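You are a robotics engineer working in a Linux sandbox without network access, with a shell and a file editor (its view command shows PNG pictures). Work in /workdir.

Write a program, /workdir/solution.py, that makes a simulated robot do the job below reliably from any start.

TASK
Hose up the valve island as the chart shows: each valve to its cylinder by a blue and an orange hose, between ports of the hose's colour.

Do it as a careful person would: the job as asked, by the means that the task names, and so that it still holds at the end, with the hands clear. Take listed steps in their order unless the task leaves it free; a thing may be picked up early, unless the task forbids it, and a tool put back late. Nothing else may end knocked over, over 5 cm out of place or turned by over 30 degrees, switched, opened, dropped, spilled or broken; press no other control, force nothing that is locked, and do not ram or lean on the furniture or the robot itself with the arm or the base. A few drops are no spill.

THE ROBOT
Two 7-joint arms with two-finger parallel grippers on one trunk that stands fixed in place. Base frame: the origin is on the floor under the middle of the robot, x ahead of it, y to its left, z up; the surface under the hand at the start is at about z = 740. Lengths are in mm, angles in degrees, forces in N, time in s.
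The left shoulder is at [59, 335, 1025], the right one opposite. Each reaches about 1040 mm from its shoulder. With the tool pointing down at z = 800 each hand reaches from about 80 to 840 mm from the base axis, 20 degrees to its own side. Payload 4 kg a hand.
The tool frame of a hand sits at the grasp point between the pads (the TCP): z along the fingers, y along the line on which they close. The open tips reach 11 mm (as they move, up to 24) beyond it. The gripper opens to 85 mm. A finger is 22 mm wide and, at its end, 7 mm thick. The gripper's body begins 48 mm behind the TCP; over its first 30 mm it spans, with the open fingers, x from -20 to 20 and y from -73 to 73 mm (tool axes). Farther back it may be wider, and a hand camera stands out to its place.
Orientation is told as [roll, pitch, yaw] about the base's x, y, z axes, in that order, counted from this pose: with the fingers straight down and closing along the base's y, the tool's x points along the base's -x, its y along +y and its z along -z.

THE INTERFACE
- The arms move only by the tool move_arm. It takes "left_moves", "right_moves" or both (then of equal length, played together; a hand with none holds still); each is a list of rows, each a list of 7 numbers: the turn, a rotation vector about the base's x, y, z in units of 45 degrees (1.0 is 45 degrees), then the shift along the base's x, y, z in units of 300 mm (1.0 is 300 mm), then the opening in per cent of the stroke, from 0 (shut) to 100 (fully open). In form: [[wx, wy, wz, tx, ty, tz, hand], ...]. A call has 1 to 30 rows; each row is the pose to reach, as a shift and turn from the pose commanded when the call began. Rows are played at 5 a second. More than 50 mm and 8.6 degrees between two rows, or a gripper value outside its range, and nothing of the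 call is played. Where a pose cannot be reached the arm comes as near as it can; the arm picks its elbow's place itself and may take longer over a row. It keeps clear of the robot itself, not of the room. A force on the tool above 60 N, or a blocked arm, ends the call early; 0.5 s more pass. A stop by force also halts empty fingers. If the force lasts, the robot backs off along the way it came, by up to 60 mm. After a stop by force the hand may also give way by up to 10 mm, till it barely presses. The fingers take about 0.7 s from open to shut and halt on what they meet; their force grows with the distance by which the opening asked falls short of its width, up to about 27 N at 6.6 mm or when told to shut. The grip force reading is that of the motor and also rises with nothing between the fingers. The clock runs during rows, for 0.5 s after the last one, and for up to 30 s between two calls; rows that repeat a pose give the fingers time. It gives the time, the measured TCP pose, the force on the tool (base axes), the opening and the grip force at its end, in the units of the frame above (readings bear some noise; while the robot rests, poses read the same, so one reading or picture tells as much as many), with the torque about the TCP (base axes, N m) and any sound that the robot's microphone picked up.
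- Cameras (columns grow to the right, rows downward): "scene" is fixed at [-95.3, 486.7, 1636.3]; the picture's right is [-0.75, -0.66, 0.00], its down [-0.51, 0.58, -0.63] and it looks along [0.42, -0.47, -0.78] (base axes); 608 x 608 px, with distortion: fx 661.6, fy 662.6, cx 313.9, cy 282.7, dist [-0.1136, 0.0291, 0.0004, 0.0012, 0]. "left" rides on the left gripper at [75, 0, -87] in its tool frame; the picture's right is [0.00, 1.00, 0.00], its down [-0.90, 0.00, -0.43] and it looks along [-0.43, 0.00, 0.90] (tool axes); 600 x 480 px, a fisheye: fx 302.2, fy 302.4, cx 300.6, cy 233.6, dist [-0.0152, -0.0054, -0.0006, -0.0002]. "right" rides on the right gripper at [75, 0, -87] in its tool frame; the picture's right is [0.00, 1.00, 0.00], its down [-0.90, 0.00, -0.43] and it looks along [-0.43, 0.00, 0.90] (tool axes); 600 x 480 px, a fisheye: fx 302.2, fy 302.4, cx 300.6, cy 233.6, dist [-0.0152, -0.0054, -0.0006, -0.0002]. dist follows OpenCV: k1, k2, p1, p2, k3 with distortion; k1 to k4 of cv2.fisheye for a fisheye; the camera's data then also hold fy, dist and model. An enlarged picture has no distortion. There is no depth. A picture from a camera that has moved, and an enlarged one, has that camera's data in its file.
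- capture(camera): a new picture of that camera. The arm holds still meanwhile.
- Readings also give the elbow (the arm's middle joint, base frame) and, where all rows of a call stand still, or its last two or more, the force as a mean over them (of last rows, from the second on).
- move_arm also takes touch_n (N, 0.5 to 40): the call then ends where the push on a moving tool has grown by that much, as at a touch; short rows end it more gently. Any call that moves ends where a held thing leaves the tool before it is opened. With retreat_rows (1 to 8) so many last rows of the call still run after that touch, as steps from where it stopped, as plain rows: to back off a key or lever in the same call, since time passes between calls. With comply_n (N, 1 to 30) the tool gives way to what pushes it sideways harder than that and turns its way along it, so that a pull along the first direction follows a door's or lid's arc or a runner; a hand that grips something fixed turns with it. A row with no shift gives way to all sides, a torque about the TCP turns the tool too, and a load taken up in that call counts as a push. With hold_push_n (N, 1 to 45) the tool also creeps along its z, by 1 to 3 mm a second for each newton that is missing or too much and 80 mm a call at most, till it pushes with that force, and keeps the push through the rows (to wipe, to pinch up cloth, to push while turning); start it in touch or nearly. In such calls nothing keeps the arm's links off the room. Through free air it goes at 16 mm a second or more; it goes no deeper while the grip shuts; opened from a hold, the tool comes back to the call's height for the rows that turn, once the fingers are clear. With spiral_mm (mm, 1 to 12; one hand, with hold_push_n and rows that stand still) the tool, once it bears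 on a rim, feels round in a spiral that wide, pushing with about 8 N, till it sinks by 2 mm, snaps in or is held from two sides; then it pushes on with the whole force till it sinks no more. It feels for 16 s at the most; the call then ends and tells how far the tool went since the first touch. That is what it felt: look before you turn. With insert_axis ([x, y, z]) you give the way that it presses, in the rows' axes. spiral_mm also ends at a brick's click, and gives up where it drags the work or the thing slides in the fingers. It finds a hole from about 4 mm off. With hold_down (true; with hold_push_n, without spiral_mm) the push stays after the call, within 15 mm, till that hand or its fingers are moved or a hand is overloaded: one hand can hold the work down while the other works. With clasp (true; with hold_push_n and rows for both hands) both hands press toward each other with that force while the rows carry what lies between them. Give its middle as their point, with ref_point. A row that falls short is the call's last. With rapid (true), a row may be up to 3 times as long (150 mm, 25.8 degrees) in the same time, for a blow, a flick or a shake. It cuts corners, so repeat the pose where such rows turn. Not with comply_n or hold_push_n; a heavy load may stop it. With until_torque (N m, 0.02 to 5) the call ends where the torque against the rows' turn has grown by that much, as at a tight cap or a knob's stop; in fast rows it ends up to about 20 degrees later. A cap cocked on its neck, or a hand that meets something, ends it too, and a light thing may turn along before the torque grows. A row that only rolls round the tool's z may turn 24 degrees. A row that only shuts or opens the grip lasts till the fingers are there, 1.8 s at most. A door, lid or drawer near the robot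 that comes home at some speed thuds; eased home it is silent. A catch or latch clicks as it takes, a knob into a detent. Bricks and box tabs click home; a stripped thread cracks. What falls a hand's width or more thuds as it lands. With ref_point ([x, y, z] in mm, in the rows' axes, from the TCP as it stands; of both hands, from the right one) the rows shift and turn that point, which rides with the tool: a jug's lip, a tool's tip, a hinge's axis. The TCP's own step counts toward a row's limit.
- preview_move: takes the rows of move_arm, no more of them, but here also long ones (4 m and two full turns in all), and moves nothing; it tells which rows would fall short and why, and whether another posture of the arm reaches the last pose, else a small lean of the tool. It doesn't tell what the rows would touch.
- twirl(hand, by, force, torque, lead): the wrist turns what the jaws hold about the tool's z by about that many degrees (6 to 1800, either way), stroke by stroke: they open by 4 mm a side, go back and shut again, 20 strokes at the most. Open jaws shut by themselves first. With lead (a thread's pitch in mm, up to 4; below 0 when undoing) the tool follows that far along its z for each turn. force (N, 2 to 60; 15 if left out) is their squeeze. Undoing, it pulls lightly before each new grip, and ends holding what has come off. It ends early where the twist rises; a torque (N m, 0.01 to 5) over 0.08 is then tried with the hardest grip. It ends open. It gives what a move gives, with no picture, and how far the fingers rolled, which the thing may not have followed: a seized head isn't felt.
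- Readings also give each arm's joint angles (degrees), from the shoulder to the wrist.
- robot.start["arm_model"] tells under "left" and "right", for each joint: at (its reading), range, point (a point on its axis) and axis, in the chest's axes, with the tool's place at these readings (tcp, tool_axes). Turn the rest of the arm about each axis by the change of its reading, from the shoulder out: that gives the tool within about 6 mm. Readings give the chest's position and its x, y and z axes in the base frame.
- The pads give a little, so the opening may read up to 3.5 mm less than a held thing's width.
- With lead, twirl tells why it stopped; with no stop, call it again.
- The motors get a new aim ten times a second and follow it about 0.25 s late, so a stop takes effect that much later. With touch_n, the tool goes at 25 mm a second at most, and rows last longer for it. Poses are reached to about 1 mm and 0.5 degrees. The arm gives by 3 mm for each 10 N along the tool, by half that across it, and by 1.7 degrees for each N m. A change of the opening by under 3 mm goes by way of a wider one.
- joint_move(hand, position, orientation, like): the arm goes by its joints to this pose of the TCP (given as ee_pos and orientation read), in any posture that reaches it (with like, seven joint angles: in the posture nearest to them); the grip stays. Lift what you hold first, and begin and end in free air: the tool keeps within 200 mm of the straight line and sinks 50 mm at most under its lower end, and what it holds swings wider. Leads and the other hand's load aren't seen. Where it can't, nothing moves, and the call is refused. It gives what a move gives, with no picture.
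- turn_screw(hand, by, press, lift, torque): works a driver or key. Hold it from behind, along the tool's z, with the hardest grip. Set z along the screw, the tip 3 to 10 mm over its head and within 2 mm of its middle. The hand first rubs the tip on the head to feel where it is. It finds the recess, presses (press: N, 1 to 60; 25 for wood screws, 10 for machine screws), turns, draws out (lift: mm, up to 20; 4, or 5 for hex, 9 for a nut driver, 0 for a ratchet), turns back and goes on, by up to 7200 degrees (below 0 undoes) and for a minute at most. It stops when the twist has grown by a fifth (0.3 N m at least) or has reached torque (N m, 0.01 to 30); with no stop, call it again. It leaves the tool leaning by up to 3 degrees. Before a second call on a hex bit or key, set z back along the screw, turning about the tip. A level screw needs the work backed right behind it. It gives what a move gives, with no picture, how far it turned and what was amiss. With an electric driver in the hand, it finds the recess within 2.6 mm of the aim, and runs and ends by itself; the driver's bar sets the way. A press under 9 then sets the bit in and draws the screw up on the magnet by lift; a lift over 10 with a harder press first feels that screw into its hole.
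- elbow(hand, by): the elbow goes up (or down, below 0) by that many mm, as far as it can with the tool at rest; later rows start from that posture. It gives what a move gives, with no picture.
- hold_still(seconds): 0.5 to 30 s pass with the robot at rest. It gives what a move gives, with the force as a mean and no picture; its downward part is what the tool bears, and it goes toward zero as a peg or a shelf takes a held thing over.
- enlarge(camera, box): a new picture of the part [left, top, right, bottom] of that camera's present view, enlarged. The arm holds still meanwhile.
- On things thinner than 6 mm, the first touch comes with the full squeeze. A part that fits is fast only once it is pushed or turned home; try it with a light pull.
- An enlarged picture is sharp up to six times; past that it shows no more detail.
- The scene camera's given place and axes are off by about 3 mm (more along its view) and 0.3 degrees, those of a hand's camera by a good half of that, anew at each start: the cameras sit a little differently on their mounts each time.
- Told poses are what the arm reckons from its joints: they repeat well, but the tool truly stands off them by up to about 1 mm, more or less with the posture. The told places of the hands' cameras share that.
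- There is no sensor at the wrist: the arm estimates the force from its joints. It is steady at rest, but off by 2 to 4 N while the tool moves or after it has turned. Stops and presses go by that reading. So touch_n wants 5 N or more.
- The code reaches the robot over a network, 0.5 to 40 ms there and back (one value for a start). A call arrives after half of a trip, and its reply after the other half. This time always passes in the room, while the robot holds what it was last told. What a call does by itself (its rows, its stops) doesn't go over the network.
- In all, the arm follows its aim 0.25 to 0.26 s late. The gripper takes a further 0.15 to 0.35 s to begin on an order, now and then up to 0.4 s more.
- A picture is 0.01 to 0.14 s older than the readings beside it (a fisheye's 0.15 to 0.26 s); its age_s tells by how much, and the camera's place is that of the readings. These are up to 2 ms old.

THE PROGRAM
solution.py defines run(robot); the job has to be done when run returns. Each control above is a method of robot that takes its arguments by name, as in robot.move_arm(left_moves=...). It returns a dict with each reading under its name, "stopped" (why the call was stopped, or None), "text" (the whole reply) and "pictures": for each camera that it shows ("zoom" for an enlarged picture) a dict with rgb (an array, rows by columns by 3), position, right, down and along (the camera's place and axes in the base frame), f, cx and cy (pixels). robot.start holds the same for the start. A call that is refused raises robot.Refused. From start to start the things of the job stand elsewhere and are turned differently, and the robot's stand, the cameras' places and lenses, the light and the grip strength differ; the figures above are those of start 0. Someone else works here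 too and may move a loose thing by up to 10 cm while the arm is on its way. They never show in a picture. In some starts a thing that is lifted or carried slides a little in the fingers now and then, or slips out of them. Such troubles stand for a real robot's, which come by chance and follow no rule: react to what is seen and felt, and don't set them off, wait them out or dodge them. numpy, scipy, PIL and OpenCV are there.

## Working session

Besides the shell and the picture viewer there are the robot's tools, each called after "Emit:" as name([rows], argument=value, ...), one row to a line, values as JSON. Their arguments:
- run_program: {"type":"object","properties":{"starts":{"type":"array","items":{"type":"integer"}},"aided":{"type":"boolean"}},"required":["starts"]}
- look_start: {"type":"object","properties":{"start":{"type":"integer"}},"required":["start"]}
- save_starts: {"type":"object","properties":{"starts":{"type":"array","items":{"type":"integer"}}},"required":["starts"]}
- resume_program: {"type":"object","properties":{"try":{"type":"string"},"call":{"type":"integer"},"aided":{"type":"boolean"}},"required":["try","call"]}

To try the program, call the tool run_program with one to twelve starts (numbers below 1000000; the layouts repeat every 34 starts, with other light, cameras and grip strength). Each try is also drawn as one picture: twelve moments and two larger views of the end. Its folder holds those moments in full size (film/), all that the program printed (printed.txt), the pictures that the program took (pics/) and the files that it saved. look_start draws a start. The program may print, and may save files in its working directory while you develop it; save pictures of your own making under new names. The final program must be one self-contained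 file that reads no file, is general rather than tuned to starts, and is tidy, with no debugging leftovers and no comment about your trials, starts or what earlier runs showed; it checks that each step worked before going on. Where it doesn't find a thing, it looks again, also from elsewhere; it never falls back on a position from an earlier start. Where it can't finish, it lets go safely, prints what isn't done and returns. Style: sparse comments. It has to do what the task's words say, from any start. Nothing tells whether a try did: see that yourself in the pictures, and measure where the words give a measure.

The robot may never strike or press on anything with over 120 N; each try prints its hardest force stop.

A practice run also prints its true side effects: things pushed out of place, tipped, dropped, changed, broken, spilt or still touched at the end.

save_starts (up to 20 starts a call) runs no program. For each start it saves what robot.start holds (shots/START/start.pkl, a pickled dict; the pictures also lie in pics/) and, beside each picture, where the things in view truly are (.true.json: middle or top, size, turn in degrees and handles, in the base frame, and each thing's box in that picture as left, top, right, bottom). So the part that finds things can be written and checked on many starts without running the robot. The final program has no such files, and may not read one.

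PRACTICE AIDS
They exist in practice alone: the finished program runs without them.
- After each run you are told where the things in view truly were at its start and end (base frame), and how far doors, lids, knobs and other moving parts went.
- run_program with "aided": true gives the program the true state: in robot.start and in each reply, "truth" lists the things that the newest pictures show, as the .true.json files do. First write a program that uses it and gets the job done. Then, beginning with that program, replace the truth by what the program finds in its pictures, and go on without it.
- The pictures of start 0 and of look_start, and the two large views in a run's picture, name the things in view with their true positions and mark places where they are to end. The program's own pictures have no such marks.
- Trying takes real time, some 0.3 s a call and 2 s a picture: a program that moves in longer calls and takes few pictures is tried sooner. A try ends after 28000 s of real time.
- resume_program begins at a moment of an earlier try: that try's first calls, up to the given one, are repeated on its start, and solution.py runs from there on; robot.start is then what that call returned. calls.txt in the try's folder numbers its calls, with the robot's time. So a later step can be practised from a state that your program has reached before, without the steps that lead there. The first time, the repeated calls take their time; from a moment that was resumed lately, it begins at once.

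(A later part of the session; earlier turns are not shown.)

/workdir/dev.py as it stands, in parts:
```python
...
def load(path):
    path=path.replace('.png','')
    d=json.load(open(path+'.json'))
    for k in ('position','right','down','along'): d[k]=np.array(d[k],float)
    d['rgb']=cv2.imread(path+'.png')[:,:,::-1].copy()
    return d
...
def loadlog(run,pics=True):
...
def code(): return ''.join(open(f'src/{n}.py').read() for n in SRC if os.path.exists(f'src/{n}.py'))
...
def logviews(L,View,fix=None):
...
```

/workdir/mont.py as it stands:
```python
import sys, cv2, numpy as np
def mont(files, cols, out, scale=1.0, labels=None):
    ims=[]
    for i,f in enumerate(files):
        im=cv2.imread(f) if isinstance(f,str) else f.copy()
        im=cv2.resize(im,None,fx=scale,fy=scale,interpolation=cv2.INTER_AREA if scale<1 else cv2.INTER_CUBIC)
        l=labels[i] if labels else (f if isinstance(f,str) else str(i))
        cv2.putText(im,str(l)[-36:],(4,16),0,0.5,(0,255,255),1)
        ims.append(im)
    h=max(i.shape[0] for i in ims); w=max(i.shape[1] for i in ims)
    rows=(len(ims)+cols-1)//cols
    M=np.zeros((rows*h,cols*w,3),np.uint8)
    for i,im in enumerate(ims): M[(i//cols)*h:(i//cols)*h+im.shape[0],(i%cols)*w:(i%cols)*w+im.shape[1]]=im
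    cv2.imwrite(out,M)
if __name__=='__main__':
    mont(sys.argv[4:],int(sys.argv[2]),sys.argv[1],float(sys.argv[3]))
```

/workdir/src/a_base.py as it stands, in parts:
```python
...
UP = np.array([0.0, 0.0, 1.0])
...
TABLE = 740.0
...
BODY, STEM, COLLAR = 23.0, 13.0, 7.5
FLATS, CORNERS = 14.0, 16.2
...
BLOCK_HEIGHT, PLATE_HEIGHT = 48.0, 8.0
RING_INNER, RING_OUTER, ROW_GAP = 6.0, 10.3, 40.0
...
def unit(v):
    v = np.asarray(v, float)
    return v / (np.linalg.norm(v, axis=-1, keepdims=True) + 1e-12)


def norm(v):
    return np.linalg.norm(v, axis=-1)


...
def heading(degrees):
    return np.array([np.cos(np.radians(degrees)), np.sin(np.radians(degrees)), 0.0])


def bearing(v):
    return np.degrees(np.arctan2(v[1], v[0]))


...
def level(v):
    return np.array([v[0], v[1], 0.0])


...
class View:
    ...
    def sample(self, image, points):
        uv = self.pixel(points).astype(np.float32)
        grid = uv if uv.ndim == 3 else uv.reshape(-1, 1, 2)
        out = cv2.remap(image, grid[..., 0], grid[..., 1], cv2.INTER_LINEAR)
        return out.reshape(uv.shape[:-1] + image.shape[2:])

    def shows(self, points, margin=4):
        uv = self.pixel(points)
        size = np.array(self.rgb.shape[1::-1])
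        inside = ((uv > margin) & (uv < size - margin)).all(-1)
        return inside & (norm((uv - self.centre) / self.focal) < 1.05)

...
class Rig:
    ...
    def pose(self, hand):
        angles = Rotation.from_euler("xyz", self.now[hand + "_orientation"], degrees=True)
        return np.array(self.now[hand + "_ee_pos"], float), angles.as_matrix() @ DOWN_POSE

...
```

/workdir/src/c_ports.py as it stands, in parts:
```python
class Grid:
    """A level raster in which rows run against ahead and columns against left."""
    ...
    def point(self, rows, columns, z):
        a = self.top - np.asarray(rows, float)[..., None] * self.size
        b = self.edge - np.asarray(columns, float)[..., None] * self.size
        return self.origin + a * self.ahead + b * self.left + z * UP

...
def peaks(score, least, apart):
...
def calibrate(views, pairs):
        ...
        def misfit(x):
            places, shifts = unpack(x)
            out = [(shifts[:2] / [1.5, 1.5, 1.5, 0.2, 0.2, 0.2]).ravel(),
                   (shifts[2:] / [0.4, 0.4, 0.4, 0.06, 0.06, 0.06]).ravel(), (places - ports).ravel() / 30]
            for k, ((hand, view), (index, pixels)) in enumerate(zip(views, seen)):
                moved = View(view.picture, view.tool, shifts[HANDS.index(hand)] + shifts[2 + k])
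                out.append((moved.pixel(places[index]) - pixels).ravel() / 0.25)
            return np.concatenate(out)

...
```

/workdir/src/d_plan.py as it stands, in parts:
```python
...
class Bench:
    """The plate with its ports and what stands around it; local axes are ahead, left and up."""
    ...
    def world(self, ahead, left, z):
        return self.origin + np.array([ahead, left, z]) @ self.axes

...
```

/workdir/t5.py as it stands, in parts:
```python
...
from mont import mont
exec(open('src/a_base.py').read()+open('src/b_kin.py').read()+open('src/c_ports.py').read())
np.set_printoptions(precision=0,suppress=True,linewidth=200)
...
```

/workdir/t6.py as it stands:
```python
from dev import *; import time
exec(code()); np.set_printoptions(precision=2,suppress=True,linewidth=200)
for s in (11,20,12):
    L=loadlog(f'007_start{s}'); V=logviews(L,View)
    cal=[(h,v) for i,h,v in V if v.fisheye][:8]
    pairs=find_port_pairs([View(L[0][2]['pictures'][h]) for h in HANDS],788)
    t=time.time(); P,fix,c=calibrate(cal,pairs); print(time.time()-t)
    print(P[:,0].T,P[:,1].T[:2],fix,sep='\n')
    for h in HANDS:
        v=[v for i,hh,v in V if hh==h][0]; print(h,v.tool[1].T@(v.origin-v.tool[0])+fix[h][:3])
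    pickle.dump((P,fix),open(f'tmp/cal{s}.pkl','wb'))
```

```bash
cd /workdir; python3 - <<'E'
s=open('src/c_ports.py').read()
s=s.replace('''            out = [(shifts[:2] / [1.5, 1.5, 1.5, 0.2, 0.2, 0.2]).ravel(),
''','''            sizes = [(norm(places[1::2] - places[::2]).mean() - ROW_GAP) / 0.01, places[0, 2] - TABLE - BLOCK_HEIGHT]
            out = [sizes, (shifts[:2] / [1.5, 1.5, 1.5, 0.2, 0.2, 0.2]).ravel(),
''')
open('src/c_ports.py','w').write(s)
E
python3 t6.py | grep -v "left\|right"
cat > src/e_plugs.py <<'E'


class Plug:
    """A plug by the middle of its body and its axis, which points to the tip."""

    def __init__(self, colour, centre, axis, flat=True, outlines=(), misfit=0.0):
        self.colour, self.centre, self.axis = colour, centre, axis
        self.flat, self.outlines, self.misfit = flat, list(outlines), misfit

    @property
    def tail(self):
        return self.centre - (BODY / 2 + COLLAR) * self.axis


def disc(radius):
    n = int(radius)
    return (np.hypot(*np.mgrid[-n:n + 1, -n:n + 1]) <= radius).astype(np.uint8)


def body_corners(centre, axis, roll=0.0):
    side = unit(np.cross(UP + [0.01, 0.0, 0.0], axis))
    angles = np.radians(np.arange(0, 360, 60) + roll)[:, None]
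    spokes = np.cos(angles) * side + np.sin(angles) * np.cross(axis, side)
    return np.vstack([centre + end * (BODY / 2 - bevel) * axis + (CORNERS / 2 - 1 + bevel) * spokes
                      for end in (-1, 1) for bevel in (0.0, 1.0)])


class Outline:
    """How far the body of a plug near centre extends in each direction of a view."""

    WAYS = np.array([heading(a)[:2] for a in range(0, 360, 15)])
    SIZE, HALF = 0.25, 112

    def __init__(self, view, colour, centre):
        self.view, self.centre, self.sight = view, centre, unit(centre - view.origin)
        right = unit(np.cross(view.axes[1], self.sight))
        self.plane = np.array([right, np.cross(self.sight, right)])
        self.weight = min(250 / norm(centre - view.origin), 1.5)
        steps = np.arange(-self.HALF, self.HALF + 1) * self.SIZE
        points = centre + np.stack(np.meshgrid(steps, steps), -1) @ self.plane
        other = "blue" if colour == "orange" else "orange"
        mask, across = ((view.sample(view.tint(c), points) > 0.55).astype(np.uint8) for c in (colour, other))
        across = cv2.dilate(across, disc(1.2 / self.SIZE))
        mask |= cv2.morphologyEx(mask, cv2.MORPH_CLOSE, disc(4.5 / self.SIZE)) & across
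        core = cv2.morphologyEx(mask, cv2.MORPH_OPEN, disc(5.0 / self.SIZE))
        labels = cv2.connectedComponents(core)[1]
        near = labels[self.HALF - 24:self.HALF + 25, self.HALF - 24:self.HALF + 25]
        self.found = bool(near.any() and view.shows(centre, 20))
        if self.found:
            body = (labels == np.bincount(near[near > 0]).argmax()).astype(np.uint8)
            body = cv2.dilate(body, disc(1.3 / self.SIZE)) & mask
            spots = (np.argwhere(body)[:, ::-1] - self.HALF) * self.SIZE
            self.extent = (spots @ self.WAYS.T).max(0)
            self.middle = centre + spots.mean(0) @ self.plane

    def error(self, corners):
        rays = corners - self.view.origin
        spots = (rays * (norm(self.centre - self.view.origin) / (rays @ self.sight))[:, None]) @ self.plane.T
        return (spots @ self.WAYS.T).max(0) - self.extent


def direction(azimuth, elevation):
    return heading(azimuth) * np.cos(np.radians(elevation)) + UP * np.sin(np.radians(elevation))


def fit_plug(colour, outlines, centre, table, axis=None):
    """The plug that has these outlines; it counts as lying flat if it nearly does."""

    def error(x):
        corners = body_corners(x[:3], direction(x[3], x[4]), x[5])
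        return np.concatenate([o.error(corners) * o.weight for o in outlines] + [[x[4] / 60, x[5] / 60]])

    def lying(x):
        return np.array([x[0], x[1], table + FLATS / 2, x[2], 0, 0])

    def solve(function, x):
        return least_squares(function, x, loss="soft_l1", f_scale=0.3, max_nfev=25)

    if axis is None:
        tries = [[*centre, a, e, 0] for e in (0, 30, 60) for a in range(0, 360, 15 + e // 2)]
        tries = sorted(tries, key=lambda x: np.abs(error(np.array(x, float))).sum())[:3]
    else:
        tries = [[*centre, bearing(axis), np.degrees(np.arcsin(axis[2])), 0]]
    free = min((solve(error, np.array(x, float)) for x in tries), key=lambda fit: fit.cost)
    x = free.x
    flat = abs(x[2] - table - FLATS / 2) < 4
    if flat:
        down = solve(lambda y: error(lying(y)), x[[0, 1, 3]])
        flat = (abs(x[2] - table - FLATS / 2) < 1.6 and abs(x[4]) < 5) or down.cost < 1.3 * free.cost
        x = lying(down.x) if flat else x
    misfit = np.mean([np.abs(o.error(body_corners(x[:3], direction(x[3], x[4]), x[5]))) for o in outlines])
    plug = Plug(colour, x[:3], direction(x[3], x[4]), flat, outlines, misfit)
    if axis is None:
        plug.axis = plug.axis * tip_side(plug)
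    return plug


def tip_side(plug):
    """1 if the plug's axis points to its steel stem, -1 if to its hose."""
    if abs(plug.axis[2]) > 0.8:
        return -np.sign(plug.axis[2])
    along = BODY / 2 + np.linspace(COLLAR + 1.0, STEM - 1.0, 6)
    ends = plug.centre + np.array([1, -1])[:, None, None] * along[:, None] * plug.axis
    front, back = np.mean([o.view.sample(o.view.tint(plug.colour), ends).mean(1) for o in plug.outlines], 0)
    return 1 if back > front else -1


def blob_rays(view, colour, grid, z):
    """Lines of sight to coloured patches that are thicker than a hose."""
    mask = (view.sample(view.tint(colour), grid.points(z)) > 0.5).astype(np.uint8)
    depth = cv2.GaussianBlur(cv2.distanceTransform(mask, cv2.DIST_L2, 5), (0, 0), 1.5) * grid.size
    outlines = [Outline(view, colour, grid.point(*at, z)) for at in peaks(depth, 4.3, int(20 / grid.size))]
    middles = []
    for outline in outlines:
        if outline.found and all(norm(outline.middle - m) > 7 for m in middles):
            middles.append(outline.middle)
    return [unit(m - view.origin) for m in middles]


def find_plugs(views, grid, table):
    """The plugs that two views show, in whatever pose."""
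    plugs = []
    for colour in ("blue", "orange"):
        rays = [blob_rays(view, colour, grid, table + FLATS / 2) for view in views]
        matches = []
        for (i, a), (j, b) in itertools.product(*map(enumerate, rays)):
            s, t = np.linalg.lstsq(np.column_stack([a, -b]), views[1].origin - views[0].origin, rcond=None)[0]
            p, q = views[0].origin + s * a, views[1].origin + t * b
            if norm(p - q) < 5 and -8 < p[2] - table < 190:
                matches.append((abs(p[2] - table - FLATS / 2), i, j, (p + q) / 2))
        used = set()
        for _, i, j, centre in sorted(matches, key=lambda m: m[0]):
            if (0, i) in used or (1, j) in used:
                continue
            outlines = [Outline(view, colour, centre) for view in views]
            if all(o.found for o in outlines):
                plug = fit_plug(colour, outlines, centre, table)
                if plug.misfit < 1.5:
                    plugs.append(plug)
                    used |= {(0, i), (1, j)}
    return plugs


def table_tint(views, colour, points):
    """The tint of what lies at these points in all views that show them."""
    tints = np.array([np.where(v.shows(points), v.sample(v.tint(colour), points), np.inf) for v in views]).min(0)
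    return np.where(np.isfinite(tints), tints, -1.0)


def trace_hose(first, second, tint_at):
    """The smoothest coloured line on the table between two plugs, and the share of it that is coloured."""
    chord = level(second.tail - first.tail)
    side, steps, reach = unit(np.cross(UP, chord)), int(norm(chord) / 4), 80
    slopes = np.arange(-5, 6)
    points = first.tail + np.linspace(0, 1, steps + 1)[:, None, None] * chord
    points = points + np.arange(-reach, reach + 1)[:, None] * side
    tint = np.minimum(tint_at(points) / 0.7, 1)
    bend = 0.12 * (slopes[:, None] - slopes) ** 2.0
    cost = np.abs(np.arange(-reach, reach + 1.0))[:, None] + 0.1 * np.abs(slopes + 4 * (first.axis @ side))
    choices = []
    for row in tint[1:]:
        options = cost[:, None, :] + bend
        choices.append(options.argmin(2))
        best = options.min(2)
        cost = np.stack([np.roll(best[:, k], s) for k, s in enumerate(slopes)], 1) + 1 - row[:, None]
    at, k = reach, int(np.argmin(cost[reach] + 0.1 * np.abs(slopes - 4 * (second.axis @ side))))
    total, line = cost[at, k], [at]
    for choice in choices[::-1]:
        at = (at - slopes[k]) % (2 * reach + 1)
        k = choice[at, k]
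        line.append(at)
    index = np.arange(steps + 1), np.array(line[::-1])
    return points[index], tint[index].mean(), total / steps
E
cat > t7.py <<'E'
from dev import *; import time
exec(code()); np.set_printoptions(precision=1,suppress=True,linewidth=200)
ims=[]
for s in (11,20,12):
    P,fix=pickle.load(open(f'tmp/cal{s}.pkl','rb')); b=Bench(P)
    L=loadlog(f'007_start{s}'); V=[v for i,h,v in logviews(L,View,fix) if not v.fisheye]
    T={tuple(t['centre']):t for c in ('scene','left','right') for t in json.load(open(f'shots/{s}/pics/000_{c}.true.json'))['things'] if 'plug' in t['name']}
    C=np.array(list(T)); print('table',b.table)
    for k,u in enumerate((420,140,-420,-140)):
        g=Grid(b.world(-110,u,0),b.ahead,(-190,190),(-190,190),1.0); t=time.time()
        pl=find_plugs(V[2*k:2*k+2],g,b.table); t=time.time()-t
        for p in pl:
            c=p.centre+2.8*p.axis; j=np.argmin(norm(C-c))
            print(s,u,p.colour[0],c,p.flat,round(p.misfit,2),'az',round(bearing(p.axis)),'el',round(p.axis[2]*57),'err',c-C[j],round((bearing(p.axis)-T[tuple(C[j])]['yaw'])%180-90,1),round(t,1))
        if s==11: ims+=[V[2*k].rgb[...,::-1]]
from mont import mont; mont(ims,4,'tmp/a.png',0.7)
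E
python3 t7.py
```

```text
calibration 0.05124312501445533 [0.21 0.3  0.26] [5 4 8 8 8 8 8 8 7 7 4 4]
3.3875210285186768
[[ 670.29  670.18  670.17  670.12  670.03  669.98]
 [ -15.38 -162.75 -200.8  -238.84 -340.94 -436.  ]
 [ 788.31  788.31  788.31  788.31  788.31  788.31]]
[[ 710.31  710.23  710.17  710.17  710.01  709.89]
 [ -15.53 -162.77 -200.8  -238.87 -340.96 -436.02]]
calibration 0.05425206810328593 [0.3  0.37 0.12] [4 5 8 8 8 8 8 8 6 7 4 6]
5.083669900894165
[[ 469.49  469.92  470.02  470.1   470.36  470.53]
 [ 135.51  -11.09  -49.03  -86.96 -188.83 -283.78]
 [ 789.34  789.34  789.34  789.34  789.34  789.34]]
[[ 509.49  509.89  510.01  510.08  510.34  510.6 ]
 [ 135.61  -10.99  -48.95  -86.88 -188.76 -283.72]]
calibration 0.05147474310436318 [0.44 0.2  0.29] [3 6 8 8 8 8 8 8 6 8 3 4]
3.433708667755127
[[ 569.12  569.58  569.7   569.82  570.07  570.37]
 [  85.06  -61.53  -99.48 -137.43 -239.42 -334.57]
 [ 788.5   788.5   788.5   788.5   788.5   788.5 ]]
[[ 609.03  609.54  609.69  609.8   610.13  610.47]
 [  85.09  -61.47  -99.42 -137.35 -239.33 -334.56]]
table 740.3106159733788
11 420 b [547.6 208.1 750.4] False 0.76 az 78 el 45 err [-0.4 -0.9  3.4] -0.7 1.5
11 420 b [495.4 284.5 749.9] False 0.65 az -90 el 42 err [-0.6 -3.5  2.9] 13.7 1.5
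11 420 b [484.2 206.9 753.1] False 0.66 az 77 el 45 err [ 1.2 -0.1  3.1] -18.3 1.5
11 140 b [ 522.4 -150.6  750.4] False 0.55 az 76 el 42 err [0.4 4.4 3.4] -4.4 1.8
11 140 b [ 482.2 -150.2  750.4] False 0.52 az 72 el 41 err [0.2 4.8 3.4] -11.2 1.8
11 140 b [475.6 -76.  750.3] False 0.65 az 75 el 45 err [0.6 5.  3.3] -19.3 1.8
11 140 o [ 420.5 -212.4  747.9] False 0.59 az 85 el 25 err [0.5 0.6 0.9] -13.8 1.8
11 140 o [ 573.4 -161.1  749.6] False 0.48 az 91 el 32 err [51.4 -6.1  2.6] 10.7 1.8
11 -420 o [ 481.3 -578.1  749. ] False 0.48 az -80 el -2 err [ 0.3 -1.1  2. ] -0.4 0.6
11 -420 o [ 582.9 -530.9  752. ] False 0.46 az -93 el 29 err [101.9  46.1   5. ] -12.9 0.6
11 -420 o [ 596.8 -683.6  753. ] False 0.44 az 111 el 34 err [-2.2  3.4  6. ] 2.0 0.6
11 -140 o [ 481.4 -337.5  750.2] False 0.38 az 107 el 11 err [ 0.4 -0.5  3.2] -1.9 0.8
11 -140 o [ 582.7 -524.9  753. ] False 0.45 az 91 el 32 err [101.7  52.1   6. ] -8.7 0.8
11 -140 o [ 422.8 -218.9  753.4] False 0.38 az -70 el 26 err [ 2.8 -5.9  6.4] 11.1 0.8
table 741.3412634255619
20 420 b [325.2 479.8 748.4] False 0.52 az -82 el 39 err [ 1.2 -2.2  1.4] 4.5 0.7
20 420 b [398.9 380.2 747.8] False 0.66 az -109 el 44 err [ 0.9 -2.8  0.8] -6.0 0.7
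20 420 b [444. 348. 747.] False 0.56 az 94 el 43 err [ 1. -0. -0.] 16.8 0.7
20 140 b [361.7 -12.3 747.2] False 0.51 az -98 el -41 err [1.7 0.7 0.2] 5.0 0.8
20 140 b [382.4 118.7 747.2] False 0.58 az -64 el -47 err [1.4 1.7 0.2] 5.1 0.8
20 140 b [317.6  27.7 751.4] False 0.55 az 74 el 41 err [2.6 4.7 4.4] -2.6 0.8
20 140 o [261.1 -60.4 750.4] False 0.36 az 78 el 28 err [ 2.1 -0.4  3.4] -9.9 0.8
20 -420 o [ 358.6 -493.7  750.3] False 0.47 az 88 el 40 err [62.6 20.3  3.3] 2.6 0.7
20 -420 o [ 299.  -510.4  749.6] False 0.43 az 77 el 35 err [3.  3.6 2.6] -8.2 0.7
20 -420 o [ 248.2 -428.8  747. ] False 0.41 az -80 el 27 err [3.2 0.2 0. ] 11.6 0.7
20 -140 b [362.5 -11.2 750.1] False 0.33 az -98 el 30 err [2.5 1.8 3.1] 4.7 1.0
20 -140 o [261.7 -64.2 750.7] False 0.41 az -80 el 31 err [ 2.7 -4.2  3.7] 12.3 1.0
20 -140 o [ 384.6 -133.   751.4] False 0.47 az -94 el 38 err [58.6 13.   4.4] 0.5 1.0
20 -140 o [ 328.3 -150.1  751.5] False 0.47 az -87 el 38 err [ 2.3 -4.1  4.5] 7.5 1.0
table 740.5011809666584
12 420 b [372.9 315.7 747.4] False 0.57 az -78 el 40 err [-1.1 -4.3  0.4] 13.7 1.5
12 420 b [528.3 362.5 747.2] False 0.51 az -106 el 40 err [-0.7 -3.5  0.2] -9.6 1.5
12 420 b [382.2 404.8 747.1] False 0.44 az -79 el 37 err [-0.8 -3.2  0.1] 11.5 1.5
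12 140 b [367.9  42.  749.2] False 0.64 az -83 el 39 err [-0.1  1.   2.2] 15.1 1.3
12 140 b [492.7   3.2 750.9] False 0.56 az 93 el 42 err [-0.3  4.2  3.9] 8.9 1.3
12 140 b [377.8 -43.4 751.3] False 0.48 az 79 el 38 err [-0.2  4.6  4.3] -11.5 1.3
12 140 o [ 356.5 -107.   749. ] False 0.41 az 94 el 28 err [-21.5 -59.    2. ] 3.2 1.3
12 -420 o [ 470.  -456.2  750.4] False 0.54 az -78 el 38 err [ 69.  100.8   3.4] 15.2 0.7
12 -420 o [ 353.7 -572.2  749.7] False 0.43 az 79 el 34 err [1.7 4.8 2.7] -15.2 0.7
12 -420 o [ 402.  -551.8  751. ] False 0.43 az 78 el 39 err [1.  5.2 4. ] -8.9 0.7
12 -140 o [ 328.4 -207.4  747.5] True 0.63 az 93 el 0 err [0.4 1.6 0.5] -0.6 0.7
12 -140 o [ 358.4 -109.7  752.7] False 0.48 az -65 el 34 err [-19.6 -61.7   5.7] 24.4 0.7
12 -140 o [ 422.5 -191.2  752.2] False 0.49 az -86 el 40 err [ 0.5 -2.2  5.2] 8.1 0.7
```

View /workdir/tmp/a.png

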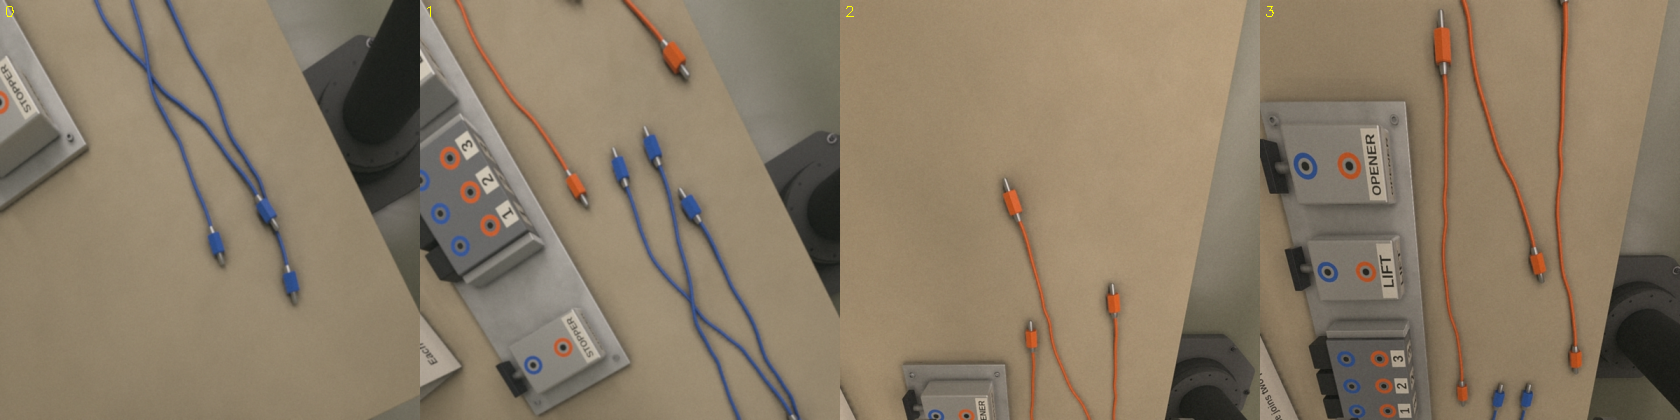

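```bash
cd /workdir && ls -la . src && cat src/a_base.py
```

```text
.:
total 132
drwxr-xr-x  8 agent agent  4096 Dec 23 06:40 .
drwxr-xr-x 22 root  root   4096 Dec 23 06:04 ..
-rw-r--r--  1 agent agent  1474 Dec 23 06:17 base0.py
-rw-r--r--  1 agent agent  1840 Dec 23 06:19 cam0.py
-rw-r--r--  1 agent agent  1717 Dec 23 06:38 dev.py
-rw-r--r--  1 agent agent  1059 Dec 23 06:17 ex1.py
-rw-r--r--  1 agent agent  1766 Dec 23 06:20 ex2.py
-rw-r--r--  1 agent agent   664 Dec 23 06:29 ex3.py
-rw-r--r--  1 agent agent  1429 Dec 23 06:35 ex4.py
-rw-r--r--  1 agent agent   672 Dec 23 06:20 kin0.py
-rw-r--r--  1 agent agent   824 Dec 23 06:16 mont.py
drwxr-xr-x  2 agent agent  4096 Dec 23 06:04 pics
-rw-r--r--  1 agent agent  3594 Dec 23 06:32 poses.pkl
drwxr-xr-x 12 agent agent  4096 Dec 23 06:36 runs
drwxr-xr-x 36 agent agent  4096 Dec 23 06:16 shots
-rw-r--r--  1 agent agent 31748 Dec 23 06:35 solution.py
drwxr-xr-x  2 agent agent  4096 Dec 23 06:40 src
drwxr-xr-x  3 agent agent  4096 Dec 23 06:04 start0
-rw-r--r--  1 agent agent  1349 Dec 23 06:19 t1.py
-rw-r--r--  1 agent agent  1250 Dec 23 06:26 t2.py
-rw-r--r--  1 agent agent  1297 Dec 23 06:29 t3.py
-rw-r--r--  1 agent agent  1764 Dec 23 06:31 t4.py
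-rw-r--r--  1 agent agent  1272 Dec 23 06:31 t5.py
-rw-r--r--  1 agent agent   589 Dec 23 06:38 t6.py
-rw-r--r--  1 agent agent  1057 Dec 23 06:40 t7.py
drwxr-xr-x  2 agent agent  4096 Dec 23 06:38 tmp

src:
total 64
drwxr-xr-x 2 agent agent  4096 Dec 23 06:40 .
drwxr-xr-x 8 agent agent  4096 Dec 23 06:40 ..
-rw-r--r-- 1 agent agent  9083 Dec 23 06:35 a_base.py
-rw-r--r-- 1 agent agent  2220 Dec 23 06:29 b_kin.py
-rw-r--r-- 1 agent agent  5471 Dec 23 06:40 c_ports.py
-rw-r--r-- 1 agent agent 14135 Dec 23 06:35 d_plan.py
-rw-r--r-- 1 agent agent  8214 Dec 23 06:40 e_plugs.py
-rw-r--r-- 1 agent agent  1364 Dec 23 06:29 z_rec.py
"""Hoses up a valve island by its chart.

Both hand cameras are calibrated on the ports. Each plug is then taken off the table with a slanted
hand, stood upright, pressed into its port until it snaps and tried with a light pull.
"""
import itertools

import cv2
import numpy as np
from scipy import ndimage
from scipy.optimize import least_squares
from scipy.spatial import cKDTree
from scipy.spatial.transform import Rotation

HANDS = ("left", "right")
SIDE = {"left": 1, "right": -1}
UP = np.array([0.0, 0.0, 1.0])
DOWN_POSE = np.diag([-1.0, 1.0, -1.0])
TABLE = 740.0

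# Sizes of the parts, in mm.
BODY, STEM, COLLAR = 23.0, 13.0, 7.5
FLATS, CORNERS = 14.0, 16.2
HOSE, HOSE_RADIUS = 335.0, 2.3
BLOCK_HEIGHT, PLATE_HEIGHT = 48.0, 8.0
RING_INNER, RING_OUTER, ROW_GAP = 6.0, 10.3, 40.0


class GiveUp(Exception):
    pass


def unit(v):
    v = np.asarray(v, float)
    return v / (np.linalg.norm(v, axis=-1, keepdims=True) + 1e-12)


def norm(v):
    return np.linalg.norm(v, axis=-1)


def turn(axis, degrees):
    return Rotation.from_rotvec(unit(axis) * np.radians(degrees)).as_matrix()


def heading(degrees):
    return np.array([np.cos(np.radians(degrees)), np.sin(np.radians(degrees)), 0.0])


def bearing(v):
    return np.degrees(np.arctan2(v[1], v[0]))


def wrap(degrees):
    return (degrees + 180.0) % 360.0 - 180.0


def level(v):
    return np.array([v[0], v[1], 0.0])


def attitude(yaw, pitch=0.0):
    """The tool pointing down, its fingers swung ahead by pitch, then turned by yaw."""
    return turn(UP, yaw) @ turn([0, 1, 0], -pitch) @ DOWN_POSE


def between(a, b):
    return Rotation.from_matrix(b @ a.T).as_rotvec(degrees=True)


def subdivide(poses, step, swing):
    """Poses along a path, at most step mm and swing degrees apart, without the first."""
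    out = []
    for (p0, r0), (p1, r1) in zip(poses, poses[1:]):
        w = between(r0, r1)
        n = int(max(1, np.ceil(norm(p1 - p0) / step), np.ceil(norm(w) / swing)))
        parts = np.arange(1, n + 1)[:, None] / n
        turns = Rotation.from_rotvec(parts * w, degrees=True).as_matrix()
        out += [(p0 + (p1 - p0) * t, r @ r0) for t, r in zip(parts, turns)]
    return out


class View:
    """A picture with its camera model; fix is the camera's correction in the tool frame."""

    def __init__(self, picture, tool=None, fix=None):
        self.picture, self.tool = picture, tool
        self.rgb = picture["rgb"]
        u, _, vt = np.linalg.svd(np.array([picture[k] for k in ("right", "down", "along")], float))
        self.axes, self.origin = u @ vt, np.array(picture["position"], float)
        if fix is not None:
            self.origin = self.origin + tool[1] @ fix[:3]
            self.axes = self.axes @ Rotation.from_rotvec(tool[1] @ fix[3:], degrees=True).as_matrix().T
        self.focal = np.array([picture["f"], picture.get("fy", picture["f"])], float)
        self.centre = np.array([picture["cx"], picture["cy"]], float)
        self.fisheye = picture.get("model") == "fisheye"
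        self.dist = np.array(picture.get("dist", np.zeros(5)), float)
        self._tints = None

    def _spread(self, t):
        t2, k = t * t, self.dist
        return 1 + t2 * (k[0] + t2 * (k[1] + t2 * (k[2] + t2 * k[3])))

    def pixel(self, points):
        q = (np.asarray(points, float) - self.origin) @ self.axes.T
        if self.fisheye:
            r = norm(q[..., :2]) + 1e-9
            t = np.minimum(np.arctan2(r, q[..., 2]), 1.5)
            return q[..., :2] * (t * self._spread(t) / r)[..., None] * self.focal + self.centre
        x = q[..., :2] / np.maximum(q[..., 2:], 1e-3)
        k1, k2, p1, p2, k3 = self.dist
        a, b = x[..., 0], x[..., 1]
        r2 = np.minimum(a * a + b * b, 2.0)
        g = 1 + r2 * (k1 + r2 * (k2 + r2 * k3))
        x = np.stack([a * g + 2 * p1 * a * b + p2 * (r2 + 2 * a * a),
                      b * g + p1 * (r2 + 2 * b * b) + 2 * p2 * a * b], -1)
        return x * self.focal + self.centre

    def ray(self, pixels):
        x = (np.asarray(pixels, float) - self.centre) / self.focal
        if self.fisheye:
            d = norm(x) + 1e-9
            t = d
            for _ in range(6):
                t = d / self._spread(t)
            return np.concatenate([x * (np.sin(t) / d)[..., None], np.cos(t)[..., None]], -1) @ self.axes
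        if self.dist.any():
            x = cv2.undistortPoints(x.reshape(-1, 1, 2), np.eye(3), self.dist).reshape(x.shape)
        return unit(np.concatenate([x, np.ones(x.shape[:-1] + (1,))], -1)) @ self.axes

    def on_level(self, pixels, z):
        d = self.ray(pixels)
        return self.origin + d * (z - self.origin[2]) / np.minimum(d[..., 2:], -1e-3)

    def sample(self, image, points):
        uv = self.pixel(points).astype(np.float32)
        grid = uv if uv.ndim == 3 else uv.reshape(-1, 1, 2)
        out = cv2.remap(image, grid[..., 0], grid[..., 1], cv2.INTER_LINEAR)
        return out.reshape(uv.shape[:-1] + image.shape[2:])

    def shows(self, points, margin=4):
        uv = self.pixel(points)
        size = np.array(self.rgb.shape[1::-1])
        inside = ((uv > margin) & (uv < size - margin)).all(-1)
        return inside & (norm((uv - self.centre) / self.focal) < 1.05)

    def tint(self, colour):
        """Per pixel, about 1 on a thing of that colour and 0 off it."""
        if self._tints is None:
            r, g, b = cv2.split(np.log(cv2.GaussianBlur(self.rgb.astype(np.float32), (0, 0), 0.6) + 10))
            self._tints = {"orange": np.clip((r - g - 0.14) / 0.4, 0, 1),
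                           "blue": np.clip(np.minimum((b - r + 0.05) / 0.8, (b - g + 0.02) / 0.36), 0, 1)}
        return self._tints[colour]


class Rig:
    """The robot, moved by absolute poses."""

    def __init__(self, robot):
        self.robot, self.now = robot, dict(robot.start)
        self.opening = {h: min(85.0, robot.start[h + "_width"]) for h in HANDS}
        self.fix = dict.fromkeys(HANDS)
        self.start_pose = {h: self.pose(h) for h in HANDS}

    def call(self, name, **arguments):
        reply = getattr(self.robot, name)(**arguments)
        self.now.update({k: v for k, v in reply.items() if k.startswith(HANDS)})
        return reply

    def pose(self, hand):
        angles = Rotation.from_euler("xyz", self.now[hand + "_orientation"], degrees=True)
        return np.array(self.now[hand + "_ee_pos"], float), angles.as_matrix() @ DOWN_POSE

    def joints(self, hand):
        return np.array(self.now[hand + "_joint angles"], float)

    def width(self, hand):
        return self.now[hand + "_width"]

    def rows(self, hand, poses):
        p0, r0 = self.pose(hand)
        grip = float(np.clip(self.opening[hand] / 0.85, 0, 100))
        return [[*(between(r0, r) / 45).tolist(), *((p - p0) / 300).tolist(), grip] for p, r in poses]

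    def move(self, hand, poses, step=40.0, swing=7.5, **options):
        """Follows the poses; gives None on arrival, else the reason why not."""
        todo = subdivide([self.pose(hand)] + list(poses), step, swing)
        while todo:
            part, todo = todo[:22], todo[22:]
            rows = self.rows(hand, part + ([] if todo else part[-1:] * 2))
            reply = self.call("move_arm", **{hand + "_moves": rows}, **options)
            if reply["stopped"]:
                return reply["stopped"]
            p, r = self.pose(hand)
            if norm(p - part[-1][0]) > 4 or norm(between(r, part[-1][1])) > 3:
                return "fell short"
            if todo:
                todo = subdivide([(p, r), todo[0]], step + 4, swing + 0.9) + todo[1:]
        return None

    def settle(self, hand, pose, within=0.5):
        for _ in range(3):
            if norm(self.pose(hand)[0] - pose[0]) <= within or self.move(hand, [pose]):
                break

    def grip(self, hand, opening):
        self.opening[hand] = opening
        return self.call("move_arm", **{hand + "_moves": self.rows(hand, [self.pose(hand)] * 3)})

    def camera(self, hand):
        """The hand's camera where it is now, without a new picture."""
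        picture, (p0, r0), (p, r) = dict(self.robot.start["pictures"][hand]), self.start_pose[hand], self.pose(hand)
        picture["position"] = p + r @ r0.T @ (picture["position"] - p0)
        picture.update({k: r @ r0.T @ picture[k] for k in ("right", "down", "along")})
        return View(picture, (p, r), self.fix[hand])

    def look(self, hand, target=None, radius=0.0):
        """A new picture, enlarged around the target if there is one."""
        if target is None:
            picture = self.robot.capture(camera=hand)["pictures"][hand]
        else:
            camera = self.camera(hand)
            half = camera.focal * np.arctan2(radius, norm(target - camera.origin))
            size = np.array(camera.rgb.shape[1::-1])
            middle = np.clip(camera.pixel(target), 10, size - 10)
            box = [*np.maximum(middle - half, 0), *np.minimum(middle + half, size)]
            picture = self.robot.enlarge(camera=hand, box=[int(v) for v in box])["pictures"]["zoom"]
        return View(picture, self.pose(hand), self.fix[hand])
```

```bash
cd /workdir && cat src/b_kin.py src/c_ports.py
```

```text
class Arm:
    """Joint model of one arm; all methods take many postures at once."""

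    def __init__(self, model, reading):
        axes = np.array(reading["chest axes"], float).T
        chest = np.array(reading["chest position"], float)
        self.zero = np.array(model["at"], float)
        self.low, self.high = np.array(model["range"], float).T
        self.points = np.array(model["point"]) @ axes.T + chest
        self.axes = unit(np.array(model["axis"]) @ axes.T)
        self.tcp = axes @ model["tcp"] + chest
        self.tool = axes @ np.array(model["tool_axes"]).T
        self.cross = np.array([np.cross(np.eye(3), a) for a in self.axes])

    def forward(self, q):
        angle = np.radians(q - self.zero)
        r, t = np.tile(np.eye(3), (len(q), 1, 1)), np.zeros((len(q), 3))
        points, axes = [], []
        for i, k in enumerate(self.cross):
            a = angle[:, i, None, None]
            points.append(r @ self.points[i] + t)
            axes.append(r @ self.axes[i])
            r = r @ (np.eye(3) + np.sin(a) * k + (1 - np.cos(a)) * (k @ k))
            t = points[-1] - r @ self.points[i]
        return r @ self.tcp + t, r @ self.tool, np.stack(points, 1), np.stack(axes, 1)

    def approach(self, q, p, r, rounds=2):
        """Least joint motion toward the poses; gives the postures and how far they fall short."""
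        for _ in range(rounds + 1):
            at, tool, points, axes = self.forward(q)
            error = np.hstack([(p - at) / 300, Rotation.from_matrix(r @ tool.transpose(0, 2, 1)).as_rotvec()])
            if _ == rounds:
                return q, 300 * norm(error)
            jacobian = np.concatenate([np.cross(axes, at[:, None] - points) / 300, axes], -1)
            free = np.ones(q.shape + (1,))
            for _ in range(2):
                j = jacobian * free
                step = j @ np.linalg.solve(j.transpose(0, 2, 1) @ j + 1e-3 * np.eye(6), error[..., None])
                step = np.degrees(step[..., 0])
                free[((q >= self.high) & (step > 0)) | ((q <= self.low) & (step < 0))] = 0
            step *= np.minimum(1, 25 / (np.abs(step).max(1, keepdims=True) + 1e-9))
            q = np.clip(q + step, self.low, self.high)


class Grid:
    """A level raster in which rows run against ahead and columns against left."""

    def __init__(self, origin, ahead, ahead_span, left_span, size):
        self.origin, self.ahead, self.left = level(origin), ahead, np.cross(UP, ahead)
        self.top, self.edge, self.size = ahead_span[1], left_span[1], size
        self.shape = (int(np.ptp(ahead_span) / size), int(np.ptp(left_span) / size))

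    def point(self, rows, columns, z):
        a = self.top - np.asarray(rows, float)[..., None] * self.size
        b = self.edge - np.asarray(columns, float)[..., None] * self.size
        return self.origin + a * self.ahead + b * self.left + z * UP

    def points(self, z):
        return self.point(*np.indices(self.shape), z)


def peaks(score, least, apart):
    top = (score == ndimage.maximum_filter(score, apart)) & (score > least)
    found = []
    for at in sorted(np.argwhere(top), key=lambda at: -score[tuple(at)]):
        if all(norm(at - other) > apart / 2 for other in found):
            found.append(at)
    return found


def find_rings(view, colour, z):
    """Middles of the coloured rings that the view shows at height z."""
    grid = Grid(np.zeros(3), heading(0), (300, 900), (-750, 450), 1.0)
    tint = view.sample(view.tint(colour), grid.points(z))
    r = np.hypot(*np.mgrid[-15:16, -15:16])
    zones = (r > RING_INNER + 0.5) & (r < RING_OUTER - 0.5), r < RING_INNER - 2, (r > RING_OUTER + 2) & (r < 15)
    ring, hole, outside = (cv2.filter2D(tint, -1, (zone / zone.sum()).astype(np.float32)) for zone in zones)
    score = np.minimum(ring - hole, ring - 2 * outside)
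    return [grid.point(*at, z) for at in peaks(score, 0.15, 21)]


def ring_middle(view, colour, guess):
    """Middle of the ring near guess, or None unless all of the ring shows."""
    angles = np.radians(np.arange(0, 360, 10))
    spokes = np.stack([np.cos(angles), np.sin(angles), 0 * angles], -1)
    radii = np.arange(2.5, 14.5, 0.25)
    for _ in range(5):
        points = guess + spokes[:, None] * radii[:, None]
        tint = view.sample(view.tint(colour), points)
        height = tint.max(1)
        if height.min() < 0.3 or not view.shows(points).all():
            return None
        weight = np.clip(tint - 0.35 * height[:, None], 0, None)
        radius = weight @ radii / weight.sum(1)
        shift = 2 * (radius[:, None] * spokes).mean(0)
        guess = guess + shift
    if radius.std() > 0.6 or abs(radius.mean() - (RING_INNER + RING_OUTER) / 2) > 1.3:
        return None
    return guess


def find_port_pairs(views, z):
    """The (orange, blue) port pairs that stand in one line, from left to right."""
    rings = {}
    for colour in ("orange", "blue"):
        groups = []
        for p in (p for view in views for p in find_rings(view, colour, z)):
            group = next((g for g in groups if norm(g[0] - p) < 15), None)
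            groups.append([p]) if group is None else group.append(p)
        rings[colour] = [np.mean(g, 0) for g in groups]
    pairs = np.array([(o, b) for o in rings["orange"] for b in rings["blue"]
                      if abs(norm(b - o) - ROW_GAP) < 5]).reshape(-1, 2, 3)
    best = pairs[:0]
    for a, b in itertools.combinations(pairs, 2):
        ahead = unit(np.cross(a[0] - b[0], UP))
        ahead *= np.sign(ahead @ (a[1] - a[0]))
        line = pairs[(np.abs((pairs[:, 0] - a[0]) @ ahead) < 6) & (unit(pairs[:, 1] - pairs[:, 0]) @ ahead > 0.97)]
        best = max(best, line, key=len)
    return best[np.argsort(-best[:, 0, 1])]


def calibrate(views, pairs):
    """Fits the ports and both cameras' mounts to the views (hand, view); gives them and each port's count."""
    ports = pairs.reshape(-1, 3).copy()
    n = len(ports)
    fix = np.zeros((2, 6))
    for _ in range(3):
        seen = []
        for hand, view in views:
            fixed = View(view.picture, view.tool, fix[HANDS.index(hand)])
            middles = [ring_middle(fixed, ("orange", "blue")[i % 2], p) for i, p in enumerate(ports)]
            index = [i for i, m in enumerate(middles) if m is not None]
            seen.append((index, fixed.pixel(np.reshape([middles[i] for i in index], (-1, 3)))))

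        def unpack(x):
            return np.column_stack([x[:2 * n].reshape(n, 2), np.full(n, x[2 * n])]), x[2 * n + 1:].reshape(-1, 6)

        def misfit(x):
            places, shifts = unpack(x)
            sizes = [(norm(places[1::2] - places[::2]).mean() - ROW_GAP) / 0.01, places[0, 2] - TABLE - BLOCK_HEIGHT]
            out = [sizes, (shifts[:2] / [1.5, 1.5, 1.5, 0.2, 0.2, 0.2]).ravel(),
                   (shifts[2:] / [0.4, 0.4, 0.4, 0.06, 0.06, 0.06]).ravel(), (places - ports).ravel() / 30]
            for k, ((hand, view), (index, pixels)) in enumerate(zip(views, seen)):
                moved = View(view.picture, view.tool, shifts[HANDS.index(hand)] + shifts[2 + k])
                out.append((moved.pixel(places[index]) - pixels).ravel() / 0.25)
            return np.concatenate(out)

        guess = np.concatenate([ports[:, :2].ravel(), ports[:1, 2], fix.ravel(), np.zeros(6 * len(views))])
        fit = least_squares(misfit, guess, loss="soft_l1", f_scale=2.0, max_nfev=15)
        ports, shifts = unpack(fit.x)
        fix = shifts[:2]
    counts = np.bincount([i for index, _ in seen for i in index], minlength=n)
    dbg("calibration", np.std(fit.fun[-2 * counts.sum():]) * 0.25, shifts[2:, :3].std(0), counts)
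    return ports.reshape(-1, 2, 3), dict(zip(HANDS, fix)), counts
```

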